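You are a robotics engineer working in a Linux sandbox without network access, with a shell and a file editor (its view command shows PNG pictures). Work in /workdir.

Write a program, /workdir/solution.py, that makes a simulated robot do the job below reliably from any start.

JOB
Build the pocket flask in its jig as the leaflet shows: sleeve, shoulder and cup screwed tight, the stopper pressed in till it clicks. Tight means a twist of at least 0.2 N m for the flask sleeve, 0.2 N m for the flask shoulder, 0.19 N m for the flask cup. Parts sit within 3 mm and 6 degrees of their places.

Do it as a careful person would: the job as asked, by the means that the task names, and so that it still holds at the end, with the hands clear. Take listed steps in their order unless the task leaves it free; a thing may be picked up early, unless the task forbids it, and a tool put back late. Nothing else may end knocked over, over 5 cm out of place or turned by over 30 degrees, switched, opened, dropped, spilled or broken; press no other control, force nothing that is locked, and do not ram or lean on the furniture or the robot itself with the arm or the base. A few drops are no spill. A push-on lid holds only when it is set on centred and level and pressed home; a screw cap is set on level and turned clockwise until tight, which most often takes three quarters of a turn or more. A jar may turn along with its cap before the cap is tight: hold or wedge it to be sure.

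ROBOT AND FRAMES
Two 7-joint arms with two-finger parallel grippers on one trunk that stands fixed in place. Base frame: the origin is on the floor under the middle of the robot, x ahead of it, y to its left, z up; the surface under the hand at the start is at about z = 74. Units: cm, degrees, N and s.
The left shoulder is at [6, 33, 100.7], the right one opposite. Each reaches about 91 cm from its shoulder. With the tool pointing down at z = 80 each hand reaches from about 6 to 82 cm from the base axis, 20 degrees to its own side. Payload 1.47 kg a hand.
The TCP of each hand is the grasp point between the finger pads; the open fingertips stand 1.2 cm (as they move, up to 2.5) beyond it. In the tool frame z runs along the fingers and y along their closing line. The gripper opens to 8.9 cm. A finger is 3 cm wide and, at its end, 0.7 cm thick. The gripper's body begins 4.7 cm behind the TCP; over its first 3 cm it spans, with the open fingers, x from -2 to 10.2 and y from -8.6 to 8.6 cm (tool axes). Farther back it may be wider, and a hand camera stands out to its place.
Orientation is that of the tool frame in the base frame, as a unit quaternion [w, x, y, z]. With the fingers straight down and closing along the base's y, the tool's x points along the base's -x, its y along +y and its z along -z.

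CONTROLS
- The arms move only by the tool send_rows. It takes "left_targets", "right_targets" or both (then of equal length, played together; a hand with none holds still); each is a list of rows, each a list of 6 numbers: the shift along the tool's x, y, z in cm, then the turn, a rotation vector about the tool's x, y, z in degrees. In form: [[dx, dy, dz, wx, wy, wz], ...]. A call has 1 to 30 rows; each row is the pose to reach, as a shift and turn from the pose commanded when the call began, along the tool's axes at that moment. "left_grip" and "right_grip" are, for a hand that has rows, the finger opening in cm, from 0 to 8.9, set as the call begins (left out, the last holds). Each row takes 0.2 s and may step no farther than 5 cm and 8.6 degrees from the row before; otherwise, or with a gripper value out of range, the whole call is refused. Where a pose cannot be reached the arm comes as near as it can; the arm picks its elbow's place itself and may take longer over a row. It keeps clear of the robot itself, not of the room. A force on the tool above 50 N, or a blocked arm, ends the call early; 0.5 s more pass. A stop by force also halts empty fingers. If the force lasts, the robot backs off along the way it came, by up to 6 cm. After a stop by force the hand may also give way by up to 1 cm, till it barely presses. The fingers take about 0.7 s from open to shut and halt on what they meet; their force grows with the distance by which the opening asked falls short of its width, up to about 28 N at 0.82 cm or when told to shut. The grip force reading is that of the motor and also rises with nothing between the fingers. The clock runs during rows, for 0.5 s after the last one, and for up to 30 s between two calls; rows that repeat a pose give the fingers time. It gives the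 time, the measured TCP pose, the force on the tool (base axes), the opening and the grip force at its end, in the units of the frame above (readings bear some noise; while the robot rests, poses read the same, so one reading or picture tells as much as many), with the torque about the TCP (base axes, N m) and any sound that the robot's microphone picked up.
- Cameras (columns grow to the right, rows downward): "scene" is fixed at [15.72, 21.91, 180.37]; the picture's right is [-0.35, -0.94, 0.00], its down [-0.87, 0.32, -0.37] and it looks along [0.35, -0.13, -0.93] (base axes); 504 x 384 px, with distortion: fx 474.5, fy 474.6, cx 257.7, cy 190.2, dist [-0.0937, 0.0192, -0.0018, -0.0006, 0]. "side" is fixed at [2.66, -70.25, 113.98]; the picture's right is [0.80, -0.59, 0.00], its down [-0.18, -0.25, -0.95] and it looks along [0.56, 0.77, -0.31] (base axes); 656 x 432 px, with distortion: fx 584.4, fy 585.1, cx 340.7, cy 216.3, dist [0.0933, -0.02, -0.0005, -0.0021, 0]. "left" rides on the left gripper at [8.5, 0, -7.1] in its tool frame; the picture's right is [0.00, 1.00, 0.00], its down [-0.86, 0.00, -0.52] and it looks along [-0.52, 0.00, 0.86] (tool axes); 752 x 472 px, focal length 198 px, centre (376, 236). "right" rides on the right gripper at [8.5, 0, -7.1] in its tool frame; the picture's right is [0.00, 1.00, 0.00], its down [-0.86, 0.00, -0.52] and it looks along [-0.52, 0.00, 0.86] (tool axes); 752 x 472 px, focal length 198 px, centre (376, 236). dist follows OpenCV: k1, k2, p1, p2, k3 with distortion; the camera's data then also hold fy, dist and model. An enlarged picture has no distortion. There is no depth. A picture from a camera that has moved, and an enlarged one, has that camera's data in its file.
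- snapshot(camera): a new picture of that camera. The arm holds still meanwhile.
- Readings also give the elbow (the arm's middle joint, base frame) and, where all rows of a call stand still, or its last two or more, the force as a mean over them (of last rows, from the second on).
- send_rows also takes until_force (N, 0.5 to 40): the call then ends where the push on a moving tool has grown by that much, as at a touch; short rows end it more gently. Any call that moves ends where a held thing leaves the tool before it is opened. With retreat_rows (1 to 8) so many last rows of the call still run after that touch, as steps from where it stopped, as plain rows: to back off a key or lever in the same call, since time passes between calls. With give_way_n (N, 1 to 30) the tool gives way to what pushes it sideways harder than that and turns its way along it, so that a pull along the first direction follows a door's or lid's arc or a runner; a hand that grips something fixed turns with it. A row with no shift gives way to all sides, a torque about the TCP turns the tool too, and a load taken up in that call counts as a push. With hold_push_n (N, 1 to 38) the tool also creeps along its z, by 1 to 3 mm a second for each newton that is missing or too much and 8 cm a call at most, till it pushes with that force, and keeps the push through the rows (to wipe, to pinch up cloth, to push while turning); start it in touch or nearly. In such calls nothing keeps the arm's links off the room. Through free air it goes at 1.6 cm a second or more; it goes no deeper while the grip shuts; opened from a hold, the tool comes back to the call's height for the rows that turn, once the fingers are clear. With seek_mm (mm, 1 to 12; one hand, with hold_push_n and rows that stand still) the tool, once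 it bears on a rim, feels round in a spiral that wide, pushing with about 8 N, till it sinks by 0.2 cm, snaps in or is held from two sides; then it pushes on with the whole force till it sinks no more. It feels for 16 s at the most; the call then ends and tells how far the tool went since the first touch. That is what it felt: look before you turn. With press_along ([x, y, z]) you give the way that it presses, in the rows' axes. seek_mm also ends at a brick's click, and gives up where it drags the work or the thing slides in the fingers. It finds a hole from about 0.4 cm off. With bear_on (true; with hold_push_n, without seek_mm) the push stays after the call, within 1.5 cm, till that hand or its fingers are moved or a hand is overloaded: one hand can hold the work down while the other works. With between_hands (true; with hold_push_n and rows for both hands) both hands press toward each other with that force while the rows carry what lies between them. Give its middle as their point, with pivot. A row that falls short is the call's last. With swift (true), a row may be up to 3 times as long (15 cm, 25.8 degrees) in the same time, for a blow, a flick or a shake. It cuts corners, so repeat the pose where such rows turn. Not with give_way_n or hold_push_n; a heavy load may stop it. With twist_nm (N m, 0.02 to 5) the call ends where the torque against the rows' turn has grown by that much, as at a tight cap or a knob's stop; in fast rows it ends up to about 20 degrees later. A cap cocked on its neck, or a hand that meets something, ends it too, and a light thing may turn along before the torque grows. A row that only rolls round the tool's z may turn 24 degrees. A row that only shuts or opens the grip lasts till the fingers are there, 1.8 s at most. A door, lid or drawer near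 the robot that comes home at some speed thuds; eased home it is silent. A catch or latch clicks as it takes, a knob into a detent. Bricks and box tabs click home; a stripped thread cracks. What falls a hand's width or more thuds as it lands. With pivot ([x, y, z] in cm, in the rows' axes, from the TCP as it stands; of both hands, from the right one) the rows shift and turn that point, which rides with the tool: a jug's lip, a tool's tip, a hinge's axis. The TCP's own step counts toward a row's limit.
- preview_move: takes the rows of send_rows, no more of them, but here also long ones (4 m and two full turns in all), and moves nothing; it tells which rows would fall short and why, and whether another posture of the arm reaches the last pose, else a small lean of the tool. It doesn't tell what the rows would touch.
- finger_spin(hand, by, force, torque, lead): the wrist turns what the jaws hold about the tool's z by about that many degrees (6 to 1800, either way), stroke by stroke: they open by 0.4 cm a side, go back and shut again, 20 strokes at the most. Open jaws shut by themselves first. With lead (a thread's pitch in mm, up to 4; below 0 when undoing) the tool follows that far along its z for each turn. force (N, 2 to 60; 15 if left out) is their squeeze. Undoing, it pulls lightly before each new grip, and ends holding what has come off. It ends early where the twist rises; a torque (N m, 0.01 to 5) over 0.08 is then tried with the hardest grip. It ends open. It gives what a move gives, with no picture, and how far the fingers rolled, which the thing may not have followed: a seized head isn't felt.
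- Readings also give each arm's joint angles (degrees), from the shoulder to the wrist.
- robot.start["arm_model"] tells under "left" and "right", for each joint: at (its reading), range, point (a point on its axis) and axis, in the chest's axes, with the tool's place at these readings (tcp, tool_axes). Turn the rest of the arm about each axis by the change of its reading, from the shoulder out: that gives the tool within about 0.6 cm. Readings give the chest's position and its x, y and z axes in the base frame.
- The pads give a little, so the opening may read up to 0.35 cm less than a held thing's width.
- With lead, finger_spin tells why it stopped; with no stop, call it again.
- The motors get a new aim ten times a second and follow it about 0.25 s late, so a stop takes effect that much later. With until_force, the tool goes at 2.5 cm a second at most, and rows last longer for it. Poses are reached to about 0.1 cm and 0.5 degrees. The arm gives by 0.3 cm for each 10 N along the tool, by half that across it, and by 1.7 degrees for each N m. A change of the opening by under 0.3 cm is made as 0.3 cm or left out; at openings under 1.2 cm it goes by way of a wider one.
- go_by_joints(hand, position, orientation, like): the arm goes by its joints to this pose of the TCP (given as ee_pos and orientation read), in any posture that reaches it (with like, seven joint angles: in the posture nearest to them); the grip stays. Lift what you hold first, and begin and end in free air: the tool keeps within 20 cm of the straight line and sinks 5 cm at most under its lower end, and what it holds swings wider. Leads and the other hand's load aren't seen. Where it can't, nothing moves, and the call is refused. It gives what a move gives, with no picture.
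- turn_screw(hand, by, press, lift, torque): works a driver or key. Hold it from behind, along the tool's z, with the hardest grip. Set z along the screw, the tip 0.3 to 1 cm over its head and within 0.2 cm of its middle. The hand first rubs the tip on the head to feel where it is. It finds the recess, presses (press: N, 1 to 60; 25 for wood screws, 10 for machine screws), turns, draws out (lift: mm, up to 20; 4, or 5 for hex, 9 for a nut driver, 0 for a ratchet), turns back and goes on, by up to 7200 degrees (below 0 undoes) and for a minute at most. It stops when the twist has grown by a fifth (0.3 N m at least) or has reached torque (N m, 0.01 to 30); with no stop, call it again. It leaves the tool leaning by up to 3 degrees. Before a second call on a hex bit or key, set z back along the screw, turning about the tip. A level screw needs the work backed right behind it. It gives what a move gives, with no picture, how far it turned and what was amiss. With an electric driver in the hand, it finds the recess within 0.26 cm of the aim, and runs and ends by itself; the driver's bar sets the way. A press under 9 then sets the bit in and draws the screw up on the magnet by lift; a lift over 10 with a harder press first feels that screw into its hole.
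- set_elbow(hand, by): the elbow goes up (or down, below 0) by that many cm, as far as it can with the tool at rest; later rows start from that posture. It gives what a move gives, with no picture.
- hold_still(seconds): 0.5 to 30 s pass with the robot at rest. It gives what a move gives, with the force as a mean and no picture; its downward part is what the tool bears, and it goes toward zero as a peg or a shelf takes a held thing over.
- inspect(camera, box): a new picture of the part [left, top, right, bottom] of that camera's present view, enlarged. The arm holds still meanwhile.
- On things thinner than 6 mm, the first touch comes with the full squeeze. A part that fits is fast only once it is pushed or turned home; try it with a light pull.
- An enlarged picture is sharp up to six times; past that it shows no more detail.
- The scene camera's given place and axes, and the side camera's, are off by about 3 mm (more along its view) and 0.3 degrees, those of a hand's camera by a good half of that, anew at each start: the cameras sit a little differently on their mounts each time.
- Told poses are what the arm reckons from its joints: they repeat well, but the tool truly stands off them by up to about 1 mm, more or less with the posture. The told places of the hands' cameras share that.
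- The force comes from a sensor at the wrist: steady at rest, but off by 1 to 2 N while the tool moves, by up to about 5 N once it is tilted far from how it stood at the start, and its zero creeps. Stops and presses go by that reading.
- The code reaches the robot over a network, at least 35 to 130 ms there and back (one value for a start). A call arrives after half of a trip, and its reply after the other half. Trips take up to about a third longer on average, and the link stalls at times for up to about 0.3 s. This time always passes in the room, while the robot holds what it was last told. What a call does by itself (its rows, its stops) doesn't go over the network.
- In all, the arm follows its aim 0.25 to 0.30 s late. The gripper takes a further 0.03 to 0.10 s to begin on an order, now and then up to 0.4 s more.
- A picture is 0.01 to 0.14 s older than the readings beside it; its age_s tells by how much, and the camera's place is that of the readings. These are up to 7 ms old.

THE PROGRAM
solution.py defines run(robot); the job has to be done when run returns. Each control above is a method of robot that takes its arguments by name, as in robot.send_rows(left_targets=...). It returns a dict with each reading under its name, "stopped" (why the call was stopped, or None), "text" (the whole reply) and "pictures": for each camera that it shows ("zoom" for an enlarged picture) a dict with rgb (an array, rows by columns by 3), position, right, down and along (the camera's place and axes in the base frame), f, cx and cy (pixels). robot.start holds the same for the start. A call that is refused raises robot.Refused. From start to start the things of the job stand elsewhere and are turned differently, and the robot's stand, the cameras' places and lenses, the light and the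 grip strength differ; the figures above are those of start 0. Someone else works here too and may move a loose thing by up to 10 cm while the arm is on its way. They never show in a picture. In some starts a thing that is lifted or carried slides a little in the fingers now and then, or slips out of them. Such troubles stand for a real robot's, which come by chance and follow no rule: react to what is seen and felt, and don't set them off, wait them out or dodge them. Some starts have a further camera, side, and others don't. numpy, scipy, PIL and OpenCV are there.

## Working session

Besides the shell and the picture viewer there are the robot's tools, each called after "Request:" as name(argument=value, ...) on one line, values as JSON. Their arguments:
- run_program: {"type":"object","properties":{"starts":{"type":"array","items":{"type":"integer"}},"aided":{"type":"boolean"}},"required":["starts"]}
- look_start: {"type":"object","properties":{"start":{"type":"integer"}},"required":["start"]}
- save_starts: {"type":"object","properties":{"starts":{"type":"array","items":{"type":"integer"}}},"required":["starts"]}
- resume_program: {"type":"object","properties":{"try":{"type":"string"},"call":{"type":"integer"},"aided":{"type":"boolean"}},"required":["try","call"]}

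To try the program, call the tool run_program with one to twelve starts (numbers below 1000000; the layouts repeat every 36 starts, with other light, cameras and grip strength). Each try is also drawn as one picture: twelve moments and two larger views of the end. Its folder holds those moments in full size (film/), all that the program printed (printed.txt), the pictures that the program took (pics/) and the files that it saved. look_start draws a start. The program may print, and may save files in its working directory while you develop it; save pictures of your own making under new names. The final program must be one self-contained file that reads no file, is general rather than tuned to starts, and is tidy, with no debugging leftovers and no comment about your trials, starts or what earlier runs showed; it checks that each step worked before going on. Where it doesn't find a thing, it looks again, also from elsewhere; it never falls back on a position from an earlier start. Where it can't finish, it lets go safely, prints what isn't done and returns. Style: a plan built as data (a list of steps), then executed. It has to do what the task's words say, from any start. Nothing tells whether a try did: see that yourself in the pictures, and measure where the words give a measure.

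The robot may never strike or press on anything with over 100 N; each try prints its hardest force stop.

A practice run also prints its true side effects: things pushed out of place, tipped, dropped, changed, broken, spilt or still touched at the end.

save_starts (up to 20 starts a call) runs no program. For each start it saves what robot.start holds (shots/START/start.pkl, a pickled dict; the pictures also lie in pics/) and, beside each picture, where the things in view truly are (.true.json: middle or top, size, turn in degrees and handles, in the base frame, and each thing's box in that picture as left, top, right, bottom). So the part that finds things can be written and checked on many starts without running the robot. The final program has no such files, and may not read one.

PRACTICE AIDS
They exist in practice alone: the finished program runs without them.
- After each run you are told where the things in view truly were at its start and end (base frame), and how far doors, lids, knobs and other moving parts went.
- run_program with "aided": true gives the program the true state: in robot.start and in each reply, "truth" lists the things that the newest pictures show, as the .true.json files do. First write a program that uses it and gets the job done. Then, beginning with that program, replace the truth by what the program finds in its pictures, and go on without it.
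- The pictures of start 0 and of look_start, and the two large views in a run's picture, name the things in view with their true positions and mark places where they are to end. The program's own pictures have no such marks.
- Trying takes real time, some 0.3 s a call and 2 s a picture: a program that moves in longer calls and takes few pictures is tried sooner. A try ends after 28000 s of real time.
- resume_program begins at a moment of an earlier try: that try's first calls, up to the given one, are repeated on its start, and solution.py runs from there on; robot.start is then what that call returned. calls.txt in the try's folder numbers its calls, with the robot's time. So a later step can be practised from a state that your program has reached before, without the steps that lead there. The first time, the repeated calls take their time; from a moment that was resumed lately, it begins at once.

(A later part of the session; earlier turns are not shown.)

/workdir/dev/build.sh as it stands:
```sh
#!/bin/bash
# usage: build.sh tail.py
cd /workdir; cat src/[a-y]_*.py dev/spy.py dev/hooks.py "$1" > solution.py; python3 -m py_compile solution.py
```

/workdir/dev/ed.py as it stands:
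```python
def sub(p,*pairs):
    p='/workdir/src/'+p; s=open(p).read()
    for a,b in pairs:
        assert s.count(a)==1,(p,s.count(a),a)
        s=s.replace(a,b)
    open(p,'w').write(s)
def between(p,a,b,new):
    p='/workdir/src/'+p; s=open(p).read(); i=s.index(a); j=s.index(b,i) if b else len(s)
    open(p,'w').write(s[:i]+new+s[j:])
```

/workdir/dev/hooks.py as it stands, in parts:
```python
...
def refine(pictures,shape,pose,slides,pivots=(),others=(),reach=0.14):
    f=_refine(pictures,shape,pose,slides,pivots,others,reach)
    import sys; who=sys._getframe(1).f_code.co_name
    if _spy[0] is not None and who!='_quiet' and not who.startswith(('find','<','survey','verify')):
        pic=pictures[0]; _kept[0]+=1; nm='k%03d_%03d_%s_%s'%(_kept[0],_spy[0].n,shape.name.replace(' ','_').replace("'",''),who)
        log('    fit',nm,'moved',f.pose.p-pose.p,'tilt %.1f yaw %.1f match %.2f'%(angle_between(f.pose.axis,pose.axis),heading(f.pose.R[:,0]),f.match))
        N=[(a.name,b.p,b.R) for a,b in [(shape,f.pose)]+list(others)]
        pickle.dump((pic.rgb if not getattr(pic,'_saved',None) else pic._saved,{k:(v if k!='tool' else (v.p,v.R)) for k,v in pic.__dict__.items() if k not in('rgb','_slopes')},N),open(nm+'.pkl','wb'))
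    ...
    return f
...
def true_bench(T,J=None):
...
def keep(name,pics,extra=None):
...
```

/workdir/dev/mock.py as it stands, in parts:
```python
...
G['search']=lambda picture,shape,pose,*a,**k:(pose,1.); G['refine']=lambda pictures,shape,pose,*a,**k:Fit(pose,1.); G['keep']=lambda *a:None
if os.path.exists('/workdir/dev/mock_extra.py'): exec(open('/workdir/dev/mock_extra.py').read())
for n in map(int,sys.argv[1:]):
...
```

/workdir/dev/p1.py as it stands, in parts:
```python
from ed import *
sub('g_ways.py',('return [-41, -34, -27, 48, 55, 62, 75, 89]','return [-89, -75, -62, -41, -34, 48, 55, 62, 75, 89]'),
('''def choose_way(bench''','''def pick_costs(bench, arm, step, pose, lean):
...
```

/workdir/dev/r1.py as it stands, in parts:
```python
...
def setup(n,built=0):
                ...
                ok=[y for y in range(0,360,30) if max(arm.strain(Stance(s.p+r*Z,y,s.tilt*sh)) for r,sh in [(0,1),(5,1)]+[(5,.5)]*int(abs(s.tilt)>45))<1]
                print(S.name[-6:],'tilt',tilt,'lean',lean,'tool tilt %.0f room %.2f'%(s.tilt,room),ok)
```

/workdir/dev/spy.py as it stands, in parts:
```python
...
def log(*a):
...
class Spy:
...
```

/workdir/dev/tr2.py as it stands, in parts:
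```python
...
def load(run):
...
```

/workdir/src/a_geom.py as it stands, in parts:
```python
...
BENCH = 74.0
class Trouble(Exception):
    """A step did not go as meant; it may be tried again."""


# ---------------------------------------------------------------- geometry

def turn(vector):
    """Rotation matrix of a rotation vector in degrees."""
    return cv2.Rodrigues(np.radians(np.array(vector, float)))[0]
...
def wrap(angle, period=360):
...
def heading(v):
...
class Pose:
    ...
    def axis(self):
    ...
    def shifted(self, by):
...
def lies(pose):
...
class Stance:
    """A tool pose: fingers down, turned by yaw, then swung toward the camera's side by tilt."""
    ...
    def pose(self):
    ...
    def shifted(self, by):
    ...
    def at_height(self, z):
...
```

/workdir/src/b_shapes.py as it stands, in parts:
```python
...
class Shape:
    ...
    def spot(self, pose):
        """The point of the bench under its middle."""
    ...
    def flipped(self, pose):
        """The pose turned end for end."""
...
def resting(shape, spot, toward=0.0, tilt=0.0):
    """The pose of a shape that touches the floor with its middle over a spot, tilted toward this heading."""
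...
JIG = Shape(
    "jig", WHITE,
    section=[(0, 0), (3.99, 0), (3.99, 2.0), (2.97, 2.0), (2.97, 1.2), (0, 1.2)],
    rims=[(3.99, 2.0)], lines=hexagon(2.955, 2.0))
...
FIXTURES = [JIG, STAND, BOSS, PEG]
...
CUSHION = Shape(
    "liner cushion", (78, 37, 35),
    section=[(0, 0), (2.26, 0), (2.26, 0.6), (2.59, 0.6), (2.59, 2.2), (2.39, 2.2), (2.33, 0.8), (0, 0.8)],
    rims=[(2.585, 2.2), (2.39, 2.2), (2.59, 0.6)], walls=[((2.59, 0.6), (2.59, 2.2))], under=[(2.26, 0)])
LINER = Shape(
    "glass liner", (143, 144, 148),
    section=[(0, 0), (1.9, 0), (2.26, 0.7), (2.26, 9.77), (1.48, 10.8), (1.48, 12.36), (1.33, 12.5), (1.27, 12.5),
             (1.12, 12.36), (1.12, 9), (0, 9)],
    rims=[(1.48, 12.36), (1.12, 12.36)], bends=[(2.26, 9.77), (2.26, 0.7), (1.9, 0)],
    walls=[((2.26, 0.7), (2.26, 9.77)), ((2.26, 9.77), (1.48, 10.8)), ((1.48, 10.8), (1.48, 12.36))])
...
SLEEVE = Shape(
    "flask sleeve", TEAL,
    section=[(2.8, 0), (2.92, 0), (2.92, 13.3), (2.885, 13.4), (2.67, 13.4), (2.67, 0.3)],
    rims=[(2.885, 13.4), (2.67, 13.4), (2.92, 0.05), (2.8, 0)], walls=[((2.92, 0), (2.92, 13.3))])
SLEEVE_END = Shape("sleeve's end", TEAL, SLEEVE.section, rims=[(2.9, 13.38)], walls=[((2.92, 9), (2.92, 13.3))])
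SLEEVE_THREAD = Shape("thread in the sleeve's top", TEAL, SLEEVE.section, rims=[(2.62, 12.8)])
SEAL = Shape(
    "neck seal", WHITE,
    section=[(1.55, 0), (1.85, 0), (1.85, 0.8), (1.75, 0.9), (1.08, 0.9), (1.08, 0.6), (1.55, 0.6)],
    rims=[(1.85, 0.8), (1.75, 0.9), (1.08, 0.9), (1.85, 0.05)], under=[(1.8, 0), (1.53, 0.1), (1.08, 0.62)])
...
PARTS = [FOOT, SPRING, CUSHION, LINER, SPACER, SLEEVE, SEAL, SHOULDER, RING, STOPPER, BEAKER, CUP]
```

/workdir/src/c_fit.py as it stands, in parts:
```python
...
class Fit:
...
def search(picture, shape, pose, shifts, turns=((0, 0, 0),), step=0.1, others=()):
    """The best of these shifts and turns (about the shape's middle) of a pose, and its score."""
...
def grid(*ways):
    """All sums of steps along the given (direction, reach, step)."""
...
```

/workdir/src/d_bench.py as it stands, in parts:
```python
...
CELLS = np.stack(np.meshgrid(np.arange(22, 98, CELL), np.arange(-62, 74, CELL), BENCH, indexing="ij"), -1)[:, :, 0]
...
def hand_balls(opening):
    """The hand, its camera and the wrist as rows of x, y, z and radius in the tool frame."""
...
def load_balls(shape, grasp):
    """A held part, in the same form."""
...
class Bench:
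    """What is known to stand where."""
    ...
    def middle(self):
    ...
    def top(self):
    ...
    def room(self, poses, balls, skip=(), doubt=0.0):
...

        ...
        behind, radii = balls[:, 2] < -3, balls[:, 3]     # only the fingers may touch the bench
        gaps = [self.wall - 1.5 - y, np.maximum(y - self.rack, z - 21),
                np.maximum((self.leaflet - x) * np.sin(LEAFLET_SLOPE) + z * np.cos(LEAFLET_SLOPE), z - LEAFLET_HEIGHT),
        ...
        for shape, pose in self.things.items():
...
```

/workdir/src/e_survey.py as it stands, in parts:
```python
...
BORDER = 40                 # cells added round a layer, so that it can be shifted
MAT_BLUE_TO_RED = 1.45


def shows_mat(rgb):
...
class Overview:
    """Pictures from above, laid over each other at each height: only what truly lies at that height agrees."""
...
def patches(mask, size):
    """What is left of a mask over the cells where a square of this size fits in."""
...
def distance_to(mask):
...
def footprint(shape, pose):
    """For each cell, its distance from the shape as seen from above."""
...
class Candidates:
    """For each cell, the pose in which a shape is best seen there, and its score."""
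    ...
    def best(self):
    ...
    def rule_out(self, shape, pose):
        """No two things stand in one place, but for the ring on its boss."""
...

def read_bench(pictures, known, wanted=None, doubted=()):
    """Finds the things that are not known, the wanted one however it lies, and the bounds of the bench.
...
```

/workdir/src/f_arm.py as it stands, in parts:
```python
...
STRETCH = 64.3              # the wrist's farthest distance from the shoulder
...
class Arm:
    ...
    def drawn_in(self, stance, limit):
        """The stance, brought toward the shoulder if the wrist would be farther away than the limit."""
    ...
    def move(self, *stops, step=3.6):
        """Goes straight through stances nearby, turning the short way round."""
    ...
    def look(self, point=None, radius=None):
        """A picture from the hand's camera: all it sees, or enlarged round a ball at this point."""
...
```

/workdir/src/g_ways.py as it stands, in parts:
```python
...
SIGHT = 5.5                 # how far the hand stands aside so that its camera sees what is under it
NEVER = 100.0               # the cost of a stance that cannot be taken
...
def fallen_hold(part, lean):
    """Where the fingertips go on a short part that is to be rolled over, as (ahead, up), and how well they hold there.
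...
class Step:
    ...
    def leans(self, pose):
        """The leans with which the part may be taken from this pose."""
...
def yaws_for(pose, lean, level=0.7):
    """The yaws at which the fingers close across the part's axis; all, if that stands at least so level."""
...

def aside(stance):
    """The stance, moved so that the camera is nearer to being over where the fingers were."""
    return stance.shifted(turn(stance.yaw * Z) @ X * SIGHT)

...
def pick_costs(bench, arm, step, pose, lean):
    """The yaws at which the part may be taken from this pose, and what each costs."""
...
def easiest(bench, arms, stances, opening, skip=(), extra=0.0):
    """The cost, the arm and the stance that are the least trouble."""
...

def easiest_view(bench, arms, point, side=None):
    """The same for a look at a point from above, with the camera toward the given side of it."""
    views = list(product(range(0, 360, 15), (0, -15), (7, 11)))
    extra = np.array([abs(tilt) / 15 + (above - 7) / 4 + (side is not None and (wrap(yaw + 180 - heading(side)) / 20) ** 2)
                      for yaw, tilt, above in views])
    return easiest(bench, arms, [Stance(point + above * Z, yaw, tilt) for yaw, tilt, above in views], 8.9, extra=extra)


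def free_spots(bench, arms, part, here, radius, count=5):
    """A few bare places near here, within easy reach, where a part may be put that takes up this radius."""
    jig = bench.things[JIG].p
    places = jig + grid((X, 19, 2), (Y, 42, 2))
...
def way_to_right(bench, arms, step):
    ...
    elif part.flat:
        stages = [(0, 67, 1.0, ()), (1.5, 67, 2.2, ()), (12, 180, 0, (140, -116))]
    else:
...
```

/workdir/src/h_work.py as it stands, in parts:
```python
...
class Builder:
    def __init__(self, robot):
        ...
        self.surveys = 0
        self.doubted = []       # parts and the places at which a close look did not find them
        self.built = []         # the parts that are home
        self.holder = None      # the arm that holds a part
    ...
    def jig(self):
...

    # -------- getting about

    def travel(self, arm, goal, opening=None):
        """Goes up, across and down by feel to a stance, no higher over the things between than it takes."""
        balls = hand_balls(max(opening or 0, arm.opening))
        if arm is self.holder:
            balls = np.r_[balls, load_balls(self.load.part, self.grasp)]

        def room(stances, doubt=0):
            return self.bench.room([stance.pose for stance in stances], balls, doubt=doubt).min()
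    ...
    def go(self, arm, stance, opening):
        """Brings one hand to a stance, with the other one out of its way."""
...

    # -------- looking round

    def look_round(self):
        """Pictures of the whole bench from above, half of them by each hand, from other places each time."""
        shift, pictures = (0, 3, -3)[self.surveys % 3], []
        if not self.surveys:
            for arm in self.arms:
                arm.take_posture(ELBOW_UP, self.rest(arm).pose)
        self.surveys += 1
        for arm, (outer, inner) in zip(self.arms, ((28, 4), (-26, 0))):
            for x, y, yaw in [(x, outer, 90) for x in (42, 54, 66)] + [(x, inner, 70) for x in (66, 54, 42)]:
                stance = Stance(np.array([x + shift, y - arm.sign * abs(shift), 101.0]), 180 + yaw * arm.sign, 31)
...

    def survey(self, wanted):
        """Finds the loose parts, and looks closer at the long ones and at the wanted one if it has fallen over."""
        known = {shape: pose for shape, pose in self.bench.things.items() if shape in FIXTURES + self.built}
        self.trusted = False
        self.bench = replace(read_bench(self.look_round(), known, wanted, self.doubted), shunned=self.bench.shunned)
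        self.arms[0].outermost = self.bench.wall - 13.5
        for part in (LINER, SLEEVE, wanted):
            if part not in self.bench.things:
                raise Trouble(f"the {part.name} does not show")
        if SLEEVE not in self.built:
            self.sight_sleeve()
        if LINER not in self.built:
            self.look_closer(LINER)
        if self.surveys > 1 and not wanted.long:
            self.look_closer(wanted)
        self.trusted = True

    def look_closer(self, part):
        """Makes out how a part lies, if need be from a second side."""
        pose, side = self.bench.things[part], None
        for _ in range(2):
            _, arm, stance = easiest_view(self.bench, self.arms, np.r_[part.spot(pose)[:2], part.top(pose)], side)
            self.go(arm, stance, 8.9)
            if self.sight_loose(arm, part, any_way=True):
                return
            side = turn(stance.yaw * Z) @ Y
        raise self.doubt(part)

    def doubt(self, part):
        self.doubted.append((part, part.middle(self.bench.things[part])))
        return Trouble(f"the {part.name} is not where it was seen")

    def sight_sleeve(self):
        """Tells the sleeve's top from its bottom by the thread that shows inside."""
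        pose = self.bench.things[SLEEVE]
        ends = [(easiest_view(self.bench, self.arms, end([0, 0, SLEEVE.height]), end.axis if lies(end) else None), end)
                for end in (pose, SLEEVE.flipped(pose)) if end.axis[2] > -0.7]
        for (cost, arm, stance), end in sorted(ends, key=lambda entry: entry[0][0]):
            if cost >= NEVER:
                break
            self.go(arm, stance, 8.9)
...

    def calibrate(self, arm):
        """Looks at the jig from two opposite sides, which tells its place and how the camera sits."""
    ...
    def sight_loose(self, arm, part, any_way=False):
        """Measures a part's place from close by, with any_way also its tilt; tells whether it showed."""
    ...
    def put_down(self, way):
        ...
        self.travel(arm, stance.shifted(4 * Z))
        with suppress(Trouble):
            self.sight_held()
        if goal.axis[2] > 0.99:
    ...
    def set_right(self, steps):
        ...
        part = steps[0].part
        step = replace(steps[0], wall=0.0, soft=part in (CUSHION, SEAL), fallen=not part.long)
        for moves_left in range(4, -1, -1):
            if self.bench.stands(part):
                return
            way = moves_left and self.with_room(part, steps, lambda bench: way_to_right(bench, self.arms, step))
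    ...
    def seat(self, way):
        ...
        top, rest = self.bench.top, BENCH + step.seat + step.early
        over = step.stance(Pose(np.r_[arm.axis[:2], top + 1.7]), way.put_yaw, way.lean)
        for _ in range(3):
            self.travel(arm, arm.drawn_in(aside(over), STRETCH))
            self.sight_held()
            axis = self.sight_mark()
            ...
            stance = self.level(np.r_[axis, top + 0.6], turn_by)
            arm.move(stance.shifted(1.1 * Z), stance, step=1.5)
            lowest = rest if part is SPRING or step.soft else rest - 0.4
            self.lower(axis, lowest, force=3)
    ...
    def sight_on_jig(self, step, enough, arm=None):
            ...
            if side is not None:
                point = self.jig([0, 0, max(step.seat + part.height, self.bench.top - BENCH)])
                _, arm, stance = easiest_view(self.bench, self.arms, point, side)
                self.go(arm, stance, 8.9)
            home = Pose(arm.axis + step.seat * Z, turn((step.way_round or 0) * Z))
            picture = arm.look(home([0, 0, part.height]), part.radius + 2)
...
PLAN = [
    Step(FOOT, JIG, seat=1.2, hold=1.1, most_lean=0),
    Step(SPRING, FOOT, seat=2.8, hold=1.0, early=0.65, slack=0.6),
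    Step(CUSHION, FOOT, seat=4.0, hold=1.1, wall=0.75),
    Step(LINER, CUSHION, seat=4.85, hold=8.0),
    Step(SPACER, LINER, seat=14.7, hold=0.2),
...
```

```bash
cd /workdir; cat > /tmp/p.py <<'E'
import sys; sys.path.insert(0,'/workdir/dev')
from ed import *
sub('d_bench.py',('gaps = [self.wall - 1.5 - y,','gaps = [self.wall - 1 - y,'))
between('g_ways.py','def easiest_view(','def free_spots(','''def easiest_view(bench, arms, point, side=None):
    """The same for a look at a point from above, with the camera toward the given side of it."""
    views = list(product(range(0, 360, 15), (0, -15), (7, 11), (0, SIGHT, -SIGHT)))
    extra = np.array([abs(tilt) / 15 + (above - 7) / 4 + abs(shift) / 3
                      + (side is not None and (wrap(yaw + 180 - heading(side)) / 20) ** 2 / (1 + abs(shift)) ** 0)
                      for yaw, tilt, above, shift in views])
    stances = [aside(Stance(point + above * Z, yaw, tilt), shift) for yaw, tilt, above, shift in views]
    return easiest(bench, arms, stances, 8.9, extra=np.minimum(extra, NEVER / 2))


''')
sub('g_ways.py',(' / (1 + abs(shift)) ** 0',''),
('''def aside(stance):
    """The stance, moved so that the camera is nearer to being over where the fingers were."""
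    return stance.shifted(turn(stance.yaw * Z) @ X * SIGHT)''','''def aside(stance, shift=SIGHT):
    """The stance, moved so that the camera is nearer to being over where the fingers were."""
    return stance.shifted(turn(stance.yaw * Z) @ X * shift)'''))
sub('h_work.py',
('''        balls = hand_balls(max(opening or 0, arm.opening))
        if arm is self.holder:
            balls = np.r_[balls, load_balls(self.load.part, self.grasp)]

''','''        balls = self.balls(arm, max(opening or 0, arm.opening))

'''),
('''    # -------- getting about

''','''    # -------- getting about

    def balls(self, arm, opening):
        """The hand and what it holds."""
        hand = hand_balls(round(opening, 1))
        return np.r_[hand, load_balls(self.load.part, self.grasp)] if arm is self.holder else hand

'''),
('''    # -------- looking round

''','''    # -------- looking round

    def view(self, point, side=None):
        """Brings a hand's camera over a point, if it can from the given side; returns that arm."""
        cost, arm, stance = easiest_view(self.bench, self.arms, point, side)
        if cost >= NEVER:
            raise Trouble("no hand gets there to look")
        self.go(arm, stance, 8.9)
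        return arm

'''),
('''            _, arm, stance = easiest_view(self.bench, self.arms, np.r_[part.spot(pose)[:2], part.top(pose)], side)
            self.go(arm, stance, 8.9)
            if self.sight_loose(arm, part, any_way=True):
                return
            side = turn(stance.yaw * Z) @ Y
''','''            arm = self.view(np.r_[part.spot(pose)[:2], part.top(pose)], side)
            if self.sight_loose(arm, part, any_way=True):
                return
            side = arm.pose.R[:, 1]
'''),
('''                point = self.jig([0, 0, max(step.seat + part.height, self.bench.top - BENCH)])
                _, arm, stance = easiest_view(self.bench, self.arms, point, side)
                self.go(arm, stance, 8.9)
''','''                arm = self.view(self.jig([0, 0, max(step.seat + part.height, self.bench.top - BENCH)]), side)
'''),
('''        over = step.stance(Pose(np.r_[arm.axis[:2], top + 1.7]), way.put_yaw, way.lean)
        for _ in range(3):
            self.travel(arm, arm.drawn_in(aside(over), STRETCH))
''','''        overs = [arm.drawn_in(aside(step.stance(Pose(np.r_[arm.axis[:2], top + rise]), way.put_yaw, way.lean)), STRETCH)
                 for rise in np.arange(1.7, 14)]
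        room = self.bench.room([over.pose for over in overs], self.balls(arm, arm.opening))
        for _ in range(3):
            self.travel(arm, overs[np.minimum(room, 1).argmax()])
'''),
('''            arm.move(stance.shifted(1.1 * Z), stance, step=1.5)
''','''            arm.move(stance.at_height(max(stance.p[2] + 1.1, arm.aim.p[2])), stance, step=1.5)
'''),
)
E
python3 /tmp/p.py; cd dev; time python3 r4.py 8 4; python3 r4.py 23 9
```

```text
J [61.45 14.   74.  ] wall 68.0 rack -35.0 leaflet 82.45
     64  63  62  61  59  56  49  24   4 -21 -24 -27 -29 -30 -31 -32
 79   .P  .P  .P  .p  ..  ..  ..  ..  ..  ..  ..  ..  .p  .p  .P  .P
 78   .P  .P  .p  ..  ..  ..  ..  ..  ..  ..  ..  ..  ..  ..  .p  .P
 77   .P  .P  ..  ..  ..  ..  ..  ..  ..  ..  ..  ..  ..  ..  ..  ..
 75   .P  ..  ..  ..  ..  ..  ..  ..  ..  ..  ..  ..  ..  ..  ..  ..
 72   ..  ..  ..  ..  ..  ..  ..  ..  ..  ..  ..  ..  ..  ..  ..  ..
 61   ..  ..  ..  ..  ..  ..  ..  ..  ..  ..  ..  ..  ..  ..  ..  ..
 49   .p  ..  ..  ..  ..  ..  ..  ..  ..  ..  ..  ..  ..  ..  ..  ..
 43   .p  ..  ..  ..  ..  ..  ..  ..  ..  ..  ..  ..  ..  ..  ..  ..
 40   .P  .P  .p  ..  ..  ..  ..  ..  ..  ..  ..  ..  ..  ..  .P  .P
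J [66.45 -1.   74.  ] wall 53.0 rack -50.0 leaflet 87.45
     51  50  49  48  46  43  34   9 -11 -36 -40 -43 -45 -46 -47 -48
 85   VP  VP  VP  VP  ..  ..  ..  V.  V.  ..  ..  ..  .p  .P  VP  VP
 84   VP  VP  .P  .P  ..  ..  ..  V.  V.  ..  ..  ..  ..  .P  vP  VP
 83   VP  VP  .P  .P  ..  ..  ..  ..  ..  ..  ..  ..  ..  .P  .P  VP
 81   .P  .P  .p  ..  ..  ..  ..  ..  ..  ..  ..  ..  ..  ..  .P  .P
 78   .P  .p  ..  ..  ..  ..  ..  ..  ..  ..  ..  ..  ..  ..  ..  .P
 66   .P  .p  ..  ..  ..  ..  ..  ..  ..  ..  ..  ..  ..  ..  ..  .p
 54   .P  .P  ..  ..  ..  ..  ..  ..  ..  ..  ..  ..  ..  ..  ..  .p
 48   .P  .P  ..  ..  ..  ..  ..  ..  ..  ..  ..  ..  ..  ..  ..  .p
 45   .P  .P  .P  ..  ..  ..  ..  ..  ..  ..  ..  ..  ..  ..  ..  .p
real	0m28.010s
user	0m27.944s
sys	0m0.256s
```

```bash
cd /workdir; sed -i 's/views = list(product(range(0, 360, 15), (0, -15), (7, 11), (0, SIGHT, -SIGHT)))/views = list(product(range(0, 360, 15), (0, -15, -30, 20), (7, 11), (0, SIGHT, -SIGHT)))/' src/g_ways.py; dev/build.sh dev/e10.py
```

```text
(no output)
```

Request:
resume_program(try="024_start0", call=178, aided=true)

```text
start 0: the program ran to its end; ended at 2623 s after 810 calls; force stops 0; side effects: none; picture: runs/028_start0/film.png
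truly, at the start (base frame, cm): flask foot middle [37.0, 34.3, 75.6], turned 117.0 degrees; foot spring middle [69.8, 6.1, 74.8], turned 68.0 degrees; liner cushion middle [42.9, 25.8, 75.1], turned 94.0 degrees; slim glass liner middle [39.7, -7.7, 80.2], turned 60.0 degrees; spacer ring middle [40.5, 46.5, 74.6], turned 94.0 degrees; neck seal middle [66.1, -26.5, 74.4], turned -11.0 degrees; carrying ring middle [62.5, -15.6, 76.3], turned -90.0 degrees; inner beaker middle [49.5, -23.4, 75.3], turned 82.0 degrees; flask sleeve middle [59.3, 38.9, 76.9], turned -173.0 degrees; flask shoulder middle [53.8, -2.3, 76.0], turned 3.0 degrees; flask stopper middle [41.8, -18.6, 75.3], turned -74.0 degrees; flask cup middle [52.4, -10.5, 76.0], turned -106.0 degrees; temperature probe middle [45.7, -41.4, 74.7], turned 0.0 degrees; temperature probe middle [37.7, -41.4, 74.7], turned 0.0 degrees; temperature probe middle [41.7, -42.6, 74.7], turned 0.0 degrees; temperature probe middle [49.7, -42.6, 74.7], turned 0.0 degrees
truly, at the end (base frame, cm): flask foot middle [45.9, 37.1, 75.6], turned -47.0 degrees; foot spring middle [48.8, 54.5, 75.0], turned 40.0 degrees; liner cushion middle [45.4, 14.1, 75.1], turned 28.0 degrees; slim glass liner middle [39.7, -7.7, 80.2], turned 60.0 degrees; spacer ring middle [54.3, -15.4, 74.6], turned -144.0 degrees; neck seal middle [62.5, -32.7, 74.4], turned -55.0 degrees; carrying ring middle [62.5, -15.6, 76.3], turned -90.0 degrees; inner beaker middle [40.5, 7.2, 75.3], turned -49.0 degrees; flask sleeve middle [59.3, 38.9, 76.9], turned -173.0 degrees; flask shoulder middle [68.5, -26.5, 76.0], turned -148.0 degrees; flask stopper middle [55.4, 3.6, 76.5], turned -115.0 degrees; flask cup middle [48.6, -8.9, 76.0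], turned -122.0 degrees; temperature probe middle [45.7, -41.4, 74.7], turned 0.0 degrees; test flask middle [64.5, -45.0, 83.9], turned -90.0 degrees; temperature probe middle [49.7, -42.6, 74.7], turned 0.0 degrees; temperature probe middle [41.7, -42.6, 74.7], turned 0.0 degrees
```

```bash
cd /workdir; r=$(ls -d runs/* | tail -1); echo $r; grep -v "    fit\|^SURVEY\|^    " $r/log.txt | cut -c1-150
```

```text
runs/028_start0
 [34 501s] TRUTH foot spring [58.2, 52.0, 75.0] tilt 90 yaw 39.0
 [73 595s] end 0.1 0.59 0.14
 [77 610s] loose glass liner [39.709 -7.483 79.943] [-0.005 -0.001  1.   ] 0.73
 [81 633s] loose foot spring [60.   27.65 74.98] [ 0.743 -0.669  0.   ] 0.23
 [84 643s] loose foot spring [60.05 23.25 74.98] [0.809 0.588 0.   ] 0.16
 [84 643s] TROUBLE foot spring the foot spring is not where it was seen
 [118 719s] end 0.1 0.71 0.08
 [122 734s] loose glass liner [39.701 -7.482 79.929] [-0.004 -0.     1.   ] 0.7
 [127 757s] loose foot spring [59.7  50.45 74.98] [ 0.988 -0.156  0.   ] 0.04
 [131 799s] loose foot spring [59.   51.   74.98] [-0.866  0.5    0.   ] 0.05
 [131 799s] TROUBLE foot spring the foot spring is not where it was seen
 [165 876s] end 0.1 0.61 0.13
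 [169 891s] loose glass liner [39.724 -7.495 79.951] [-0.005 -0.     1.   ] 0.74
 [173 914s] loose foot spring [58.3  22.45 74.8 ] [0. 0. 1.] 0.24
 [177 925s] loose foot spring [60.7  22.9  74.98] [-0.5   -0.866  0.   ] 0.27
 [177 925s] TROUBLE foot spring the foot spring is not where it was seen
 [178 925s] TRUTH foot spring [48.8, 54.5, 75.0] tilt 90 yaw 40.0
 [179 925s] TRUTH spacer ring [37.3, 9.3, 74.6] tilt 180 yaw 168.0
 [214 1003s] end 0.1 0.59 0.11
 [218 1018s] loose glass liner [39.722 -7.503 79.907] [-0.005  0.001  1.   ] 0.7
 [222 1041s] loose spacer ring [37.192  9.275 74.6  ] [-0.  0. -1.] 1.0
 [222 1041s] way spacer ring right [  5.237 140.    150.     91.958] [ 52.581 -18.248  78.612]
 [226 1066s] loose spacer ring [37.149  9.309 74.6  ] [ 0. -0. -1.] 0.89
 [229 1073s] grip 5.2 27.7 [ 1.24 -0.69 -4.93]
 [241 1105s] loose spacer ring [ 54.239 -15.268  74.6  ] [0. 0. 1.] 0.86
 [241 1105s] RIGHTED spacer ring 0
 [242 1105s] TRUTH spacer ring [54.3, -15.4, 74.6] tilt 0 yaw -144.0
 [243 1105s] TRUTH neck seal [63.7, -32.6, 74.4] tilt 180 yaw -46.0
 [281 1198s] end 0.1 0.62 0.12
 [285 1213s] loose glass liner [39.704 -7.465 79.955] [-0.005  0.     1.   ] 0.74
 [288 1230s] loose neck seal [ 63.779 -32.645  74.45 ] [ 0. -0. -1.] 0.94
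 [288 1230s] way neck seal right [ 13.937 165.    270.    270.   ] [ 62.6 -32.8  74.9]
 [291 1241s] loose neck seal [ 63.754 -32.695  74.45 ] [ 0.  0. -1.] 0.93
 [294 1248s] grip 2.4 2.9 [1.03 0.32 2.16]
 [305 1268s] loose neck seal [ 62.624 -32.86   74.45 ] [ 0. -0. -1.] 0.94
 [305 1268s] way neck seal right [ 13.927 165.    280.    280.   ] [ 62.6 -32.8  74.9]
 [308 1283s] loose neck seal [ 62.627 -32.854  74.45 ] [ 0.  0. -1.] 0.94
 [311 1290s] grip 2.4 2.6 [1.12 0.54 2.19]
 [322 1310s] loose neck seal [ 62.659 -32.858  74.45 ] [ 0. -0. -1.] 0.94
 [322 1310s] way neck seal right [ 13.927 165.    290.    290.   ] [ 62.6 -32.8  74.9]
 [325 1325s] loose neck seal [ 62.694 -32.865  74.45 ] [ 0.  0. -1.] 0.96
 [328 1332s] grip 2.4 2.6 [1.1  0.37 1.05]
 [339 1352s] loose neck seal [ 62.636 -32.811  74.45 ] [ 0. -0. -1.] 0.94
 [339 1352s] way neck seal right [ 13.927 165.    290.    290.   ] [ 62.6 -32.8  74.9]
 [342 1368s] loose neck seal [ 62.634 -32.805  74.45 ] [ 0.  0. -1.] 0.95
 [345 1374s] grip 2.4 3.2 [0.07 0.28 1.91]
 [356 1394s] loose neck seal [ 62.615 -32.681  74.45 ] [ 0. -0. -1.] 0.93
 [356 1394s] TROUBLE neck seal it cannot be stood up
 [392 1480s] end 0.1 0.53 0.15
 [396 1496s] loose glass liner [39.719 -7.521 79.93 ] [-0.005  0.001  1.   ] 0.72
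 [400 1513s] loose neck seal [ 62.623 -32.674  74.45 ] [ 0. -0. -1.] 0.93
 [400 1513s] way neck seal right [ 13.927 165.    290.    290.   ] [ 62.6 -32.8  74.9]
 [403 1528s] loose neck seal [ 62.653 -32.676  74.45 ] [ 0.  0. -1.] 0.96
 [406 1535s] grip 2.4 3.4 [2.06 0.53 1.65]
 [417 1555s] loose neck seal [ 62.659 -32.746  74.45 ] [ 0. -0. -1.] 0.93
 [417 1555s] way neck seal right [ 13.927 165.    290.    290.   ] [ 62.6 -32.8  74.9]
 [420 1570s] loose neck seal [ 62.692 -32.738  74.45 ] [ 0.  0. -1.] 0.94
 [423 1578s] grip 2.4 3.1 [1.05 0.74 1.93]
 [434 1598s] loose neck seal [ 62.638 -32.755  74.45 ] [ 0. -0. -1.] 0.92
 [434 1598s] way neck seal right [ 13.927 165.    230.    230.   ] [ 62.6 -32.8  74.9]
 [437 1615s] loose neck seal [ 62.526 -32.789  74.45 ] [ 0.  0. -1.] 0.94
 [440 1622s] grip 2.4 2.7 [ 2.09 -0.35 -0.93]
 [451 1642s] loose neck seal [ 62.72  -32.786  74.45 ] [ 0. -0. -1.] 0.93
 [451 1642s] way neck seal right [ 13.928 165.    280.    280.   ] [ 62.6 -32.8  74.9]
 [454 1657s] loose neck seal [ 62.736 -32.817  74.45 ] [ 0.  0. -1.] 0.94
 [457 1664s] grip 2.45 3.6 [2.43 0.59 1.15]
 [468 1684s] loose neck seal [ 62.696 -32.776  74.45 ] [ 0. -0. -1.] 0.93
 [468 1684s] TROUBLE neck seal it cannot be stood up
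 [505 1774s] end 0.1 0.56 0.14
 [509 1789s] loose glass liner [39.721 -7.471 79.939] [-0.006  0.001  1.   ] 0.71
 [512 1805s] loose neck seal [ 62.675 -32.788  74.45 ] [ 0. -0. -1.] 0.94
 [512 1805s] way neck seal right [ 13.927 165.    230.    230.   ] [ 62.6 -32.8  74.9]
 [515 1822s] loose neck seal [ 62.598 -32.794  74.45 ] [ 0.  0. -1.] 0.95
 [518 1829s] grip 2.4 2.1 [0.94 0.65 0.09]
 [529 1850s] loose neck seal [ 62.667 -32.855  74.45 ] [ 0. -0. -1.] 0.94
 [529 1850s] way neck seal right [ 13.927 165.    290.    290.   ] [ 62.6 -32.8  74.9]
 [532 1865s] loose neck seal [ 62.668 -32.856  74.45 ] [ 0.  0. -1.] 0.95
 [535 1871s] grip 2.36 2.8 [-0.11  0.5   1.53]
 [546 1892s] loose neck seal [ 62.683 -32.834  74.45 ] [ 0. -0. -1.] 0.93
 [546 1892s] way neck seal right [ 13.927 165.    290.    290.   ] [ 62.6 -32.8  74.9]
 [549 1906s] loose neck seal [ 62.714 -32.834  74.45 ] [ 0.  0. -1.] 0.93
 [552 1913s] grip 2.36 2.4 [0.71 0.21 1.03]
 [563 1933s] loose neck seal [ 62.621 -32.789  74.45 ] [ 0. -0. -1.] 0.93
 [563 1933s] way neck seal right [ 13.927 165.    290.    290.   ] [ 62.6 -32.8  74.9]
 [566 1947s] loose neck seal [ 62.643 -32.766  74.45 ] [ 0.  0. -1.] 0.94
 [569 1954s] grip 2.36 2.5 [0.58 0.15 1.93]
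 [580 1974s] loose neck seal [ 62.647 -32.765  74.45 ] [ 0. -0. -1.] 0.95
 [580 1974s] TROUBLE neck seal it cannot be stood up
 [581 1974s] TRUTH neck seal [62.5, -32.7, 74.4] tilt 180 yaw -55.0
 [582 1974s] TRUTH flask shoulder [70.0, -25.9, 76.0] tilt 180 yaw 1.0
 [620 2063s] end 0.1 0.56 0.11
 [624 2079s] loose glass liner [39.737 -7.494 79.951] [-0.004 -0.001  1.   ] 0.7
 [627 2091s] loose flask shoulder [ 70.122 -25.769  76.   ] [ 0.  0. -1.] 0.89
 [627 2091s] way flask shoulder right [   2.295 -135.     110.     136.738] [ 47.985 -22.104  77.274]
 [630 2103s] loose flask shoulder [ 70.062 -25.895  76.   ] [ 0.  0. -1.] 0.91
 [633 2113s] grip 5.76 27.9 [1.43 1.08 0.86]
 [645 2137s] loose flask shoulder [ 46.859 -20.496  76.656] [-0.686  0.659 -0.309] 0.79
 [645 2137s] way flask shoulder right [  6.531  75.    316.136  95.665] [ 68.52  -25.991  75.058]
 [649 2157s] loose flask shoulder [ 46.978 -20.72   76.656] [-0.697  0.647 -0.309] 0.79
 [652 2168s] grip 5.8 28.2 [0.95 0.69 1.23]
 [663 2197s] loose flask shoulder [ 68.576 -26.438  76.   ] [0. 0. 1.] 0.74
 [663 2197s] RIGHTED flask shoulder 0
 [664 2197s] TRUTH flask shoulder [68.5, -26.5, 76.0] tilt 0 yaw -148.0
 [665 2197s] TRUTH inner beaker [41.7, -1.9, 75.3] tilt 180 yaw -137.0
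 [702 2292s] end 0.1 0.55 0.15
 [706 2307s] loose glass liner [39.692 -7.478 79.947] [-0.004 -0.     1.   ] 0.74
 [709 2319s] loose inner beaker [41.726 -1.771 75.3  ] [ 0.  0. -1.] 0.79
 [709 2319s] way inner beaker right [  7.776 147.    210.    143.3  ] [39.558  7.977 76.21 ]
 [713 2334s] loose inner beaker [41.667 -2.002 75.3  ] [ 0.  0. -1.] 0.88
 [716 2341s] grip 4.52 24.2 [ 1.41 -0.97 -3.44]
 [728 2382s] loose inner beaker [40.367  7.114 76.21 ] [ 0.782 -0.623  0.   ] 0.77
 [728 2382s] way inner beaker right [  2.647  48.    141.441 140.   ] [40.6  7.2 74. ]
 [732 2404s] loose inner beaker [40.152  7.184 76.21 ] [ 0.783 -0.622  0.   ] 0.95
 [735 2412s] grip 4.49 24.3 [ 0.12 -0.97 -6.17]
 [747 2448s] loose inner beaker [40.432  7.343 75.3  ] [0. 0. 1.] 0.96
 [747 2448s] RIGHTED inner beaker 0
 [748 2448s] TRUTH inner beaker [40.5, 7.2, 75.3] tilt 0 yaw -49.0
 [749 2448s] TRUTH flask cup [49.9, -29.9, 76.8] tilt 90 yaw 164.0
 [783 2531s] end 0.1 0.56 0.11
 [787 2547s] loose glass liner [39.728 -7.488 79.957] [-0.004 -0.001  1.   ] 0.74
 [790 2558s] loose flask cup [ 49.839 -29.95   76.73 ] [0.288 0.958 0.   ] 0.73
 [790 2558s] way flask cup right [  3.127  55.    253.281 300.   ] [48.6 -8.8 74. ]
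 [793 2572s] loose flask cup [ 49.902 -30.27   76.73 ] [0.281 0.96  0.   ] 0.92
 [796 2580s] grip 5.53 23.2 [ 2.37 -0.38 -0.6 ]
 [808 2614s] loose flask cup [48.589 -8.917 76.   ] [0. 0. 1.] 0.97
 [808 2614s] RIGHTED flask cup 0
 [809 2614s] TRUTH flask cup [48.6, -8.9, 76.0] tilt 0 yaw -122.0
END
```

```bash
cd /workdir/dev; python3 - <<'E'
from tr2 import *
for run in ('028_start0','024_start0','024_start13'):
    T=load(run); last=None; t=0
    print(run)
    for n,name,k,d in T:
        t=d.get('time_s',t)
        for x in d.get('truth') or []:
            if x['name']=='foot spring':
                c=np.array(x['centre'])
                if last is None or np.abs(c-last).max()>0.35: print(n,'%.0fs'%t,c,x['tilt'],x['yaw'],end=' | '); last=c
    print()
E
```

```text
028_start0
0 439s [58.2 52.  75. ] 90 39.0 | 126 757s [48.8 54.5 75. ] 90 40.0 | 
024_start0
0 0s [69.8  6.1 74.8] 0 68.0 | 75 206s [69.7  6.2 77.8] 1 68.0 | 76 213s [63.9 30.3 83.6] 25 -129.0 | 77 219s [58.9 49.5 85.3] 90 29.0 | 78 221s [59.  49.5 82.1] 90 29.0 | 79 223s [58.2 52.  75. ] 90 39.0 | 
024_start13
0 0s [ 47.5 -18.7  74.8] 0 83.0 | 66 193s [ 47.5 -18.7  77.8] 1 82.0 | 68 201s [ 57.5 -34.   84.7] 51 -35.0 | 69 203s [ 57.5 -34.4  85.3] 65 -26.0 | 70 205s [ 57.4 -34.4  82.2] 65 -26.0 | 71 207s [ 52.  -39.3  75. ] 90 -5.0 | 
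```

```bash
cd /workdir/dev; cat > r5.py <<'E'
from r1 import *
b,arms=setup(0,6); S=SEAL; st=replace(PLAN[6],fallen=True); b.things[S]=resting(S,np.array([62.6,-32.8,74]),0,180); arm=arms[1]
for lean in st.leans(b.things[S]):
    y,c=pick_costs(b,arm,st,b.things[S],lean); print(lean,'hold %.2f'%fallen_hold(S,lean)[1],'pick %.1f'%c.min(),end='; ')
    for h in (1,2.2,3):
        g=resting(S,np.array([50,-25,74+h]),0,67); s=st.stance(g,yaws_for(g,lean,.99)[0],lean); print('h',h,'tilt %.0f room %.2f'%(s.tilt,Bench({JIG:Pose(np.array([200,0,74.]))}).room([s.pose],hand_balls(st.width+1))[0]),end=' ')
    print()
E
python3 r5.py
```

```text
180 hold 0.53 pick 8.7; h 1 tilt 113 room -26.35 h 2.2 tilt 113 room -23.95 h 3 tilt 113 room -22.35 
165 hold 0.46 pick 1.3; h 1 tilt 98 room -13.60 h 2.2 tilt 98 room -11.20 h 3 tilt 98 room -9.60 
155 hold 0.45 pick 1.4; h 1 tilt 88 room -8.19 h 2.2 tilt 88 room -5.79 h 3 tilt 88 room -4.19 
147 hold 0.43 pick 1.4; h 1 tilt 80 room -5.21 h 2.2 tilt 80 room -2.81 h 3 tilt 80 room -1.21 
140 hold 0.44 pick 1.4; h 1 tilt 73 room -2.54 h 2.2 tilt 73 room -0.14 h 3 tilt 73 room 1.46 
-135 hold 0.45 pick 1.4; h 1 tilt -68 room -9.67 h 2.2 tilt -68 room -7.27 h 3 tilt -68 room -5.67 
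-125 hold 0.45 pick 1.6; h 1 tilt -58 room -5.15 h 2.2 tilt -58 room -2.75 h 3 tilt -58 room -1.15 
-116 hold 0.45 pick 9.8; h 1 tilt -49 room -0.90 h 2.2 tilt -49 room 1.50 h 3 tilt -49 room 3.10 
```

```bash
cd /workdir; cat > /tmp/p.py <<'E'
import sys; sys.path.insert(0,'/workdir/dev')
from ed import *
between('e_survey.py','def read_bench(',None,'''def read_bench(pictures, known, wanted):
    """Finds the things that are not known and the bounds of the bench.

    The wanted part may lie in any way; there is one bench for each of its likeliest places."""
    overview, things = Overview(pictures), dict(known)
    x, y, covered = CELLS[..., 0], CELLS[..., 1], overview.covered
    solid = patches(covered, 6.4)
    plates = ndimage.binary_fill_holes(~solid) & solid
    beyond = solid & ~plates    # what is not mat and reaches out of the map
    if JIG not in things:
        jig = Candidates(overview, JIG, plates, False)
        if jig.scores.max() < 0.15:
            raise Trouble("the jig does not show")
        things[JIG] = jig.best()
    ahead, left = (CELLS - things[JIG].p).transpose(2, 0, 1)[:2]
    bench = Bench(wall=y[patches(~covered, 4)].max(initial=things[JIG].p[1]),
                  rack=y[beyond & (left < -35) & (np.abs(ahead) < 18)].max(initial=-np.inf),
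                  leaflet=x[beyond & (ahead > 12) & (np.abs(left) < 25)].min(initial=np.inf))
    searches = {shape: Candidates(overview, shape, plates, shape is wanted) for shape in FIXTURES + PARTS if shape not in things}
    sought, benches = searches[wanted], []
    for candidates in searches.values():
        candidates.scores *= (distance_to(beyond) > 1.5) & (x < bench.leaflet + 10)
        for shape, pose in things.items():
            candidates.rule_out(shape, pose)
    while searches:
        surest = searches.pop(max(searches, key=lambda shape: searches[shape].scores.max()))
        if surest.scores.max() > 0.08 or surest is sought:
            things[surest.shape] = surest.best()
            for candidates in {sought, *searches.values()}:
                candidates.rule_out(surest.shape, things[surest.shape])
    for _ in range(GUESSES):
        bare = np.min([footprint(shape, pose) for shape, pose in things.items() if shape in PARTS], axis=0) < 0.8
        benches.append(replace(bench, things=dict(things), flat=distance_to(solid | patches(covered & ~bare, 1.4))))
        sought.scores[footprint(wanted, things[wanted]) < 2] = 0
        things[wanted] = sought.best()
    return benches


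''')
sub('e_survey.py',('MAT_BLUE_TO_RED = 1.45\n','MAT_BLUE_TO_RED = 1.45\nGUESSES = 5                 # so many places are looked at for a part before the bench is surveyed anew\n'))
sub('g_ways.py',('stages = [(0, 67, 1.0, ()), (1.5, 67, 2.2, ()), (12, 180, 0, (140, -116))]','stages = [(0, 67, 1.0, ()), (1, 67, 2.0, ()), (2, 67, 2.9, ()), (12, 180, 0, (140,))]'))
between('h_work.py','    def survey(','    def calibrate(','''    def survey(self, wanted):
        """Finds the loose parts, and looks closer at the wanted one and at the liner, whose glass is hard to make out."""
        known = {shape: pose for shape, pose in self.bench.things.items() if shape in FIXTURES + self.built}
        self.trusted = False
        for bench in read_bench(self.look_round(), known, wanted):
            self.bench = replace(bench, shunned=self.bench.shunned)
            self.arms[0].outermost = bench.wall - 13.5
            if LINER not in self.built and wanted is not LINER:
                known[LINER] = self.bench.things[LINER] = known.get(LINER) or self.look_closer(LINER)
            with suppress(Unseen):
                self.look_closer(wanted)
                self.trusted = True
                return
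        raise Unseen(wanted)

    def look_closer(self, part):
        """Makes out how a part lies, if need be from a second side; returns its pose."""
        pose, side = self.bench.things.get(part), None
        for _ in range(2 if pose else 0):
            arm = self.view(part, np.r_[part.spot(pose)[:2], part.top(pose)], side)
            match = self.sight_loose(arm, part, any_way=True)
            if match > PLAIN:
                return self.bench.things[part]
            side = arm.pose.R[:, 1]
        raise Unseen(part)

    def sight_sleeve(self):
        """Tells the sleeve's top from its bottom by the thread that shows inside."""
        pose = self.bench.things[SLEEVE]
        ends = [(easiest_view(self.bench, self.arms, end([0, 0, SLEEVE.height]), end.axis if lies(end) else None), end)
                for end in (pose, SLEEVE.flipped(pose)) if end.axis[2] > -0.7]
        for (cost, arm, stance), end in sorted(ends, key=lambda entry: entry[0][0]):
            if cost >= NEVER:
                break
            self.go(arm, stance, 8.9)
            picture = arm.look(end([0, 0, SLEEVE.height]), 5)
            guess, _ = search(picture, SLEEVE_END, end, grid((X, 2.4, 0.12), (Y, 2.4, 0.12)), grid((Z, 6, 2)), 0.12)
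            fit = refine([picture], SLEEVE_END, guess, [X, Y, 0.1 * Z], [3 * Z])
            _, thread = search(picture, SLEEVE_THREAD, fit.pose, grid((fit.pose.axis, 0.3, 0.02)), step=0.05)
            self.note("end", round(cost, 1), round(fit.match, 2), round(thread, 2))
            if fit.match > 0.48 and abs(thread - 0.3) > 0.05:
                self.bench.things[SLEEVE] = fit.pose if thread > 0.3 else SLEEVE.flipped(fit.pose)
                return
        raise Unseen(SLEEVE)

''')
sub('h_work.py',
('''            arm = self.view(part, np.r_[part.spot(pose)[:2], part.top(pose)], side)
            match = self.sight_loose(arm, part, any_way=True)
            if match > PLAIN:
''','''            arm = self.view(np.r_[part.spot(pose)[:2], part.top(pose)], side)
            if self.sight_loose(arm, part, any_way=True):
'''),
('''            with suppress(Unseen):
''','''            with suppress(Trouble):
'''),
('''        self.doubted = []       # parts and the places at which a close look did not find them
''',''),
('raise self.doubt(part)\n','raise Unseen(part)\n'),
('''        step = replace(steps[0], wall=0.0, soft=part in (CUSHION, SEAL), fallen=not part.long)
''','''        step = replace(steps[0], wall=0.0, soft=part in (CUSHION, SEAL), fallen=not part.long)
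        if part is SLEEVE:
            self.sight_sleeve()
'''),
)
sub('a_geom.py',('''    """A step did not go as meant; it may be tried again."""
''','''    """A step did not go as meant; it may be tried again."""


class Unseen(Trouble):
    def __init__(self, part):
        super().__init__(f"the {part.name} does not show where it was looked for")
'''))
E
python3 /tmp/p.py; cat > dev/e8.py <<'E'
_read=read_bench
def read_bench(pics,known,wanted):
    keep('survey%03d'%_spy[0].n,pics,dict(_spy[0].truth)); bs=_read(pics,known,wanted); b=bs[0]; J=b.things[JIG].p
    log('SURVEY',J[:2],'wall %.1f rack %.1f leaflet %.1f'%(b.wall-J[1],b.rack-J[1],b.leaflet-J[0]),wanted.name,*[wanted.middle(x.things[wanted]).round(1) for x in bs])
    log('   ',*['%s%s%s'%(S.name.split()[-1][:5],S.middle(p).round(1),'' if p.axis[2]>.7 else p.axis.round(1)) for S,p in b.things.items() if S in PARTS and S not in known])
    return bs
_run=run
def run(robot):
    _spy[0]=Spy(robot); _run(_spy[0]); log('END')
E
cat > dev/mock_extra.py <<'E'
def _rb(pics,known,wanted=None):
    b=true_bench(dict(m.T)); b.things.update(known); return [b]
G['_read']=_rb
G['find_facing']=lambda picture,shape,pose,others=():pose
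G['find_fallen']=lambda picture,shape,spot,others=():Fit(Pose(spot),1.)
E
sed -i "s/not who.startswith(('find','<','survey','verify'))/not who.startswith(('find','<','survey','verify','closely'))/" dev/hooks.py
cat dev/sv.py; cat dev/e9.py
```

```text
from lib import *
def loadpics(f):
    L,extra=pickle.load(open(f,'rb')); out=[]
    for d in L:
        p=Picture.__new__(Picture); p.__dict__.update(d); p.tool=Pose(*d['tool']); p._slopes={}; out.append(p)
    return out,extra
if __name__=='__main__':
    pics,T=loadpics(glob.glob('/workdir/runs/'+sys.argv[1])[0]); mont([p.rgb for p in pics],cols=2)
def drops(b,modes,rng):
    for step,mode in modes:
        S=step.part; st=replace(step,wall=0.0,soft=True,way_round=None) if step.wall else replace(step,way_round=None)
        try:
            pose=b.bench.things[S]; lean=-45 if mode=='flip' else 0
            c,arm,pick=easiest(b.bench,b.arms,[st.stance(pose,y,lean) for y in range(0,360,10)],st.width+1.6,[S])
            if c>=NEVER:
                lean=-25; c,arm,pick=easiest(b.bench,b.arms,[st.stance(pose,y,lean) for y in range(0,360,10)],st.width+1.6,[S])
            if c>=NEVER: log('skip',S.name); continue
            b.pick(st,Way(c,arm,lean,pick.yaw,pick.yaw,pose))
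            if mode=='edge':
                a=np.radians(rng.uniform(90,270)); d=np.array([np.cos(a),np.sin(a),0]); spots=[b.jig.p+d/np.abs(d).max()*rng.uniform(5.2,6.6)]; tilt=0; h=rng.uniform(10,20)
            else:
                spots=free_spots(b.bench,[arm],S,pose.p,S.radius+1); tilt=82; h=S.radius+4.5
            c,_,go=min((easiest(b.bench,[arm],[Stance(p+h*Z,y,tilt) for y in range(0,360,10)],st.width+2) for p in spots),key=lambda e:e[0])
            if c>=NEVER: c,_,go=min((easiest(b.bench,[arm],[Stance(p+(h+4)*Z,y,65) for y in range(0,360,10)],st.width+2) for p in spots),key=lambda e:e[0])
            b.travel(arm,go); where=b.held; arm.grip(st.width+1.5); b.holder=None
            arm.move(arm.stance.shifted(6*Z)); b.robot.snapshot(camera='scene'); b.robot.snapshot(camera=arm.side)
            t=b.robot.truth[S.name]; log('DROP',S.name,mode,where.p.round(1),where.axis.round(2),'->',t['centre'],t['tilt'],t['yaw'])
            b.bench.things[S]=Pose(np.r_[t['centre'][:2],74])
        except Trouble as e:
            log('TROUBLE',S.name,e); b.holder=None
def views(b,parts):
    for S in parts:
        t=b.robot.truth[S.name]; c=np.array(t['centre']); pics=[]
        if c[2]<73: continue
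        for side in (Y,-Y,-X):
            try:
                cost,arm,st=easiest_view(b.bench,b.arms,np.r_[c[:2],t['foot_top_z'][1]],side)
                if cost>=NEVER: continue
                b.go(arm,st,8.9); pics.append(arm.look(c,np.hypot(S.radius,S.height/2)+1.5+2*(S is RING)))
            except Trouble as e: log('TROUBLE view',e)
        keep('view_'+S.name.replace(' ','_'),pics,dict(b.robot.truth[S.name])); log('VIEW',S.name,b.robot.truth[S.name])
def run(robot):
    _spy[0]=spy=Spy(robot); b=Builder(spy); b.survey(FOOT)
    for arm in b.arms[::-1]: b.calibrate(arm)
    rng=np.random.default_rng(int(abs(robot.start['left_ee_pos'][0])*1000)); steps=[s for s in PLAN if not s.part.long]
    k=int(rng.integers(3)); modes=[(s,('flip','side','flip','side','edge')[(i+k+int(rng.integers(2)))%5]) for i,s in enumerate(steps)]
    drops(b,modes,rng); log('DROPPED at',spy.n)
    keep('after',b.look_round(),dict(spy.truth))
    for s in steps:
        t=spy.truth[s.part.name]; b.bench.things[s.part]=Pose(np.r_[t['centre'][:2],max(74,t['foot_top_z'][1]-s.part.height)])
    views(b,[s.part for s in steps]); b.stand_back(); log('END',spy.n)
```

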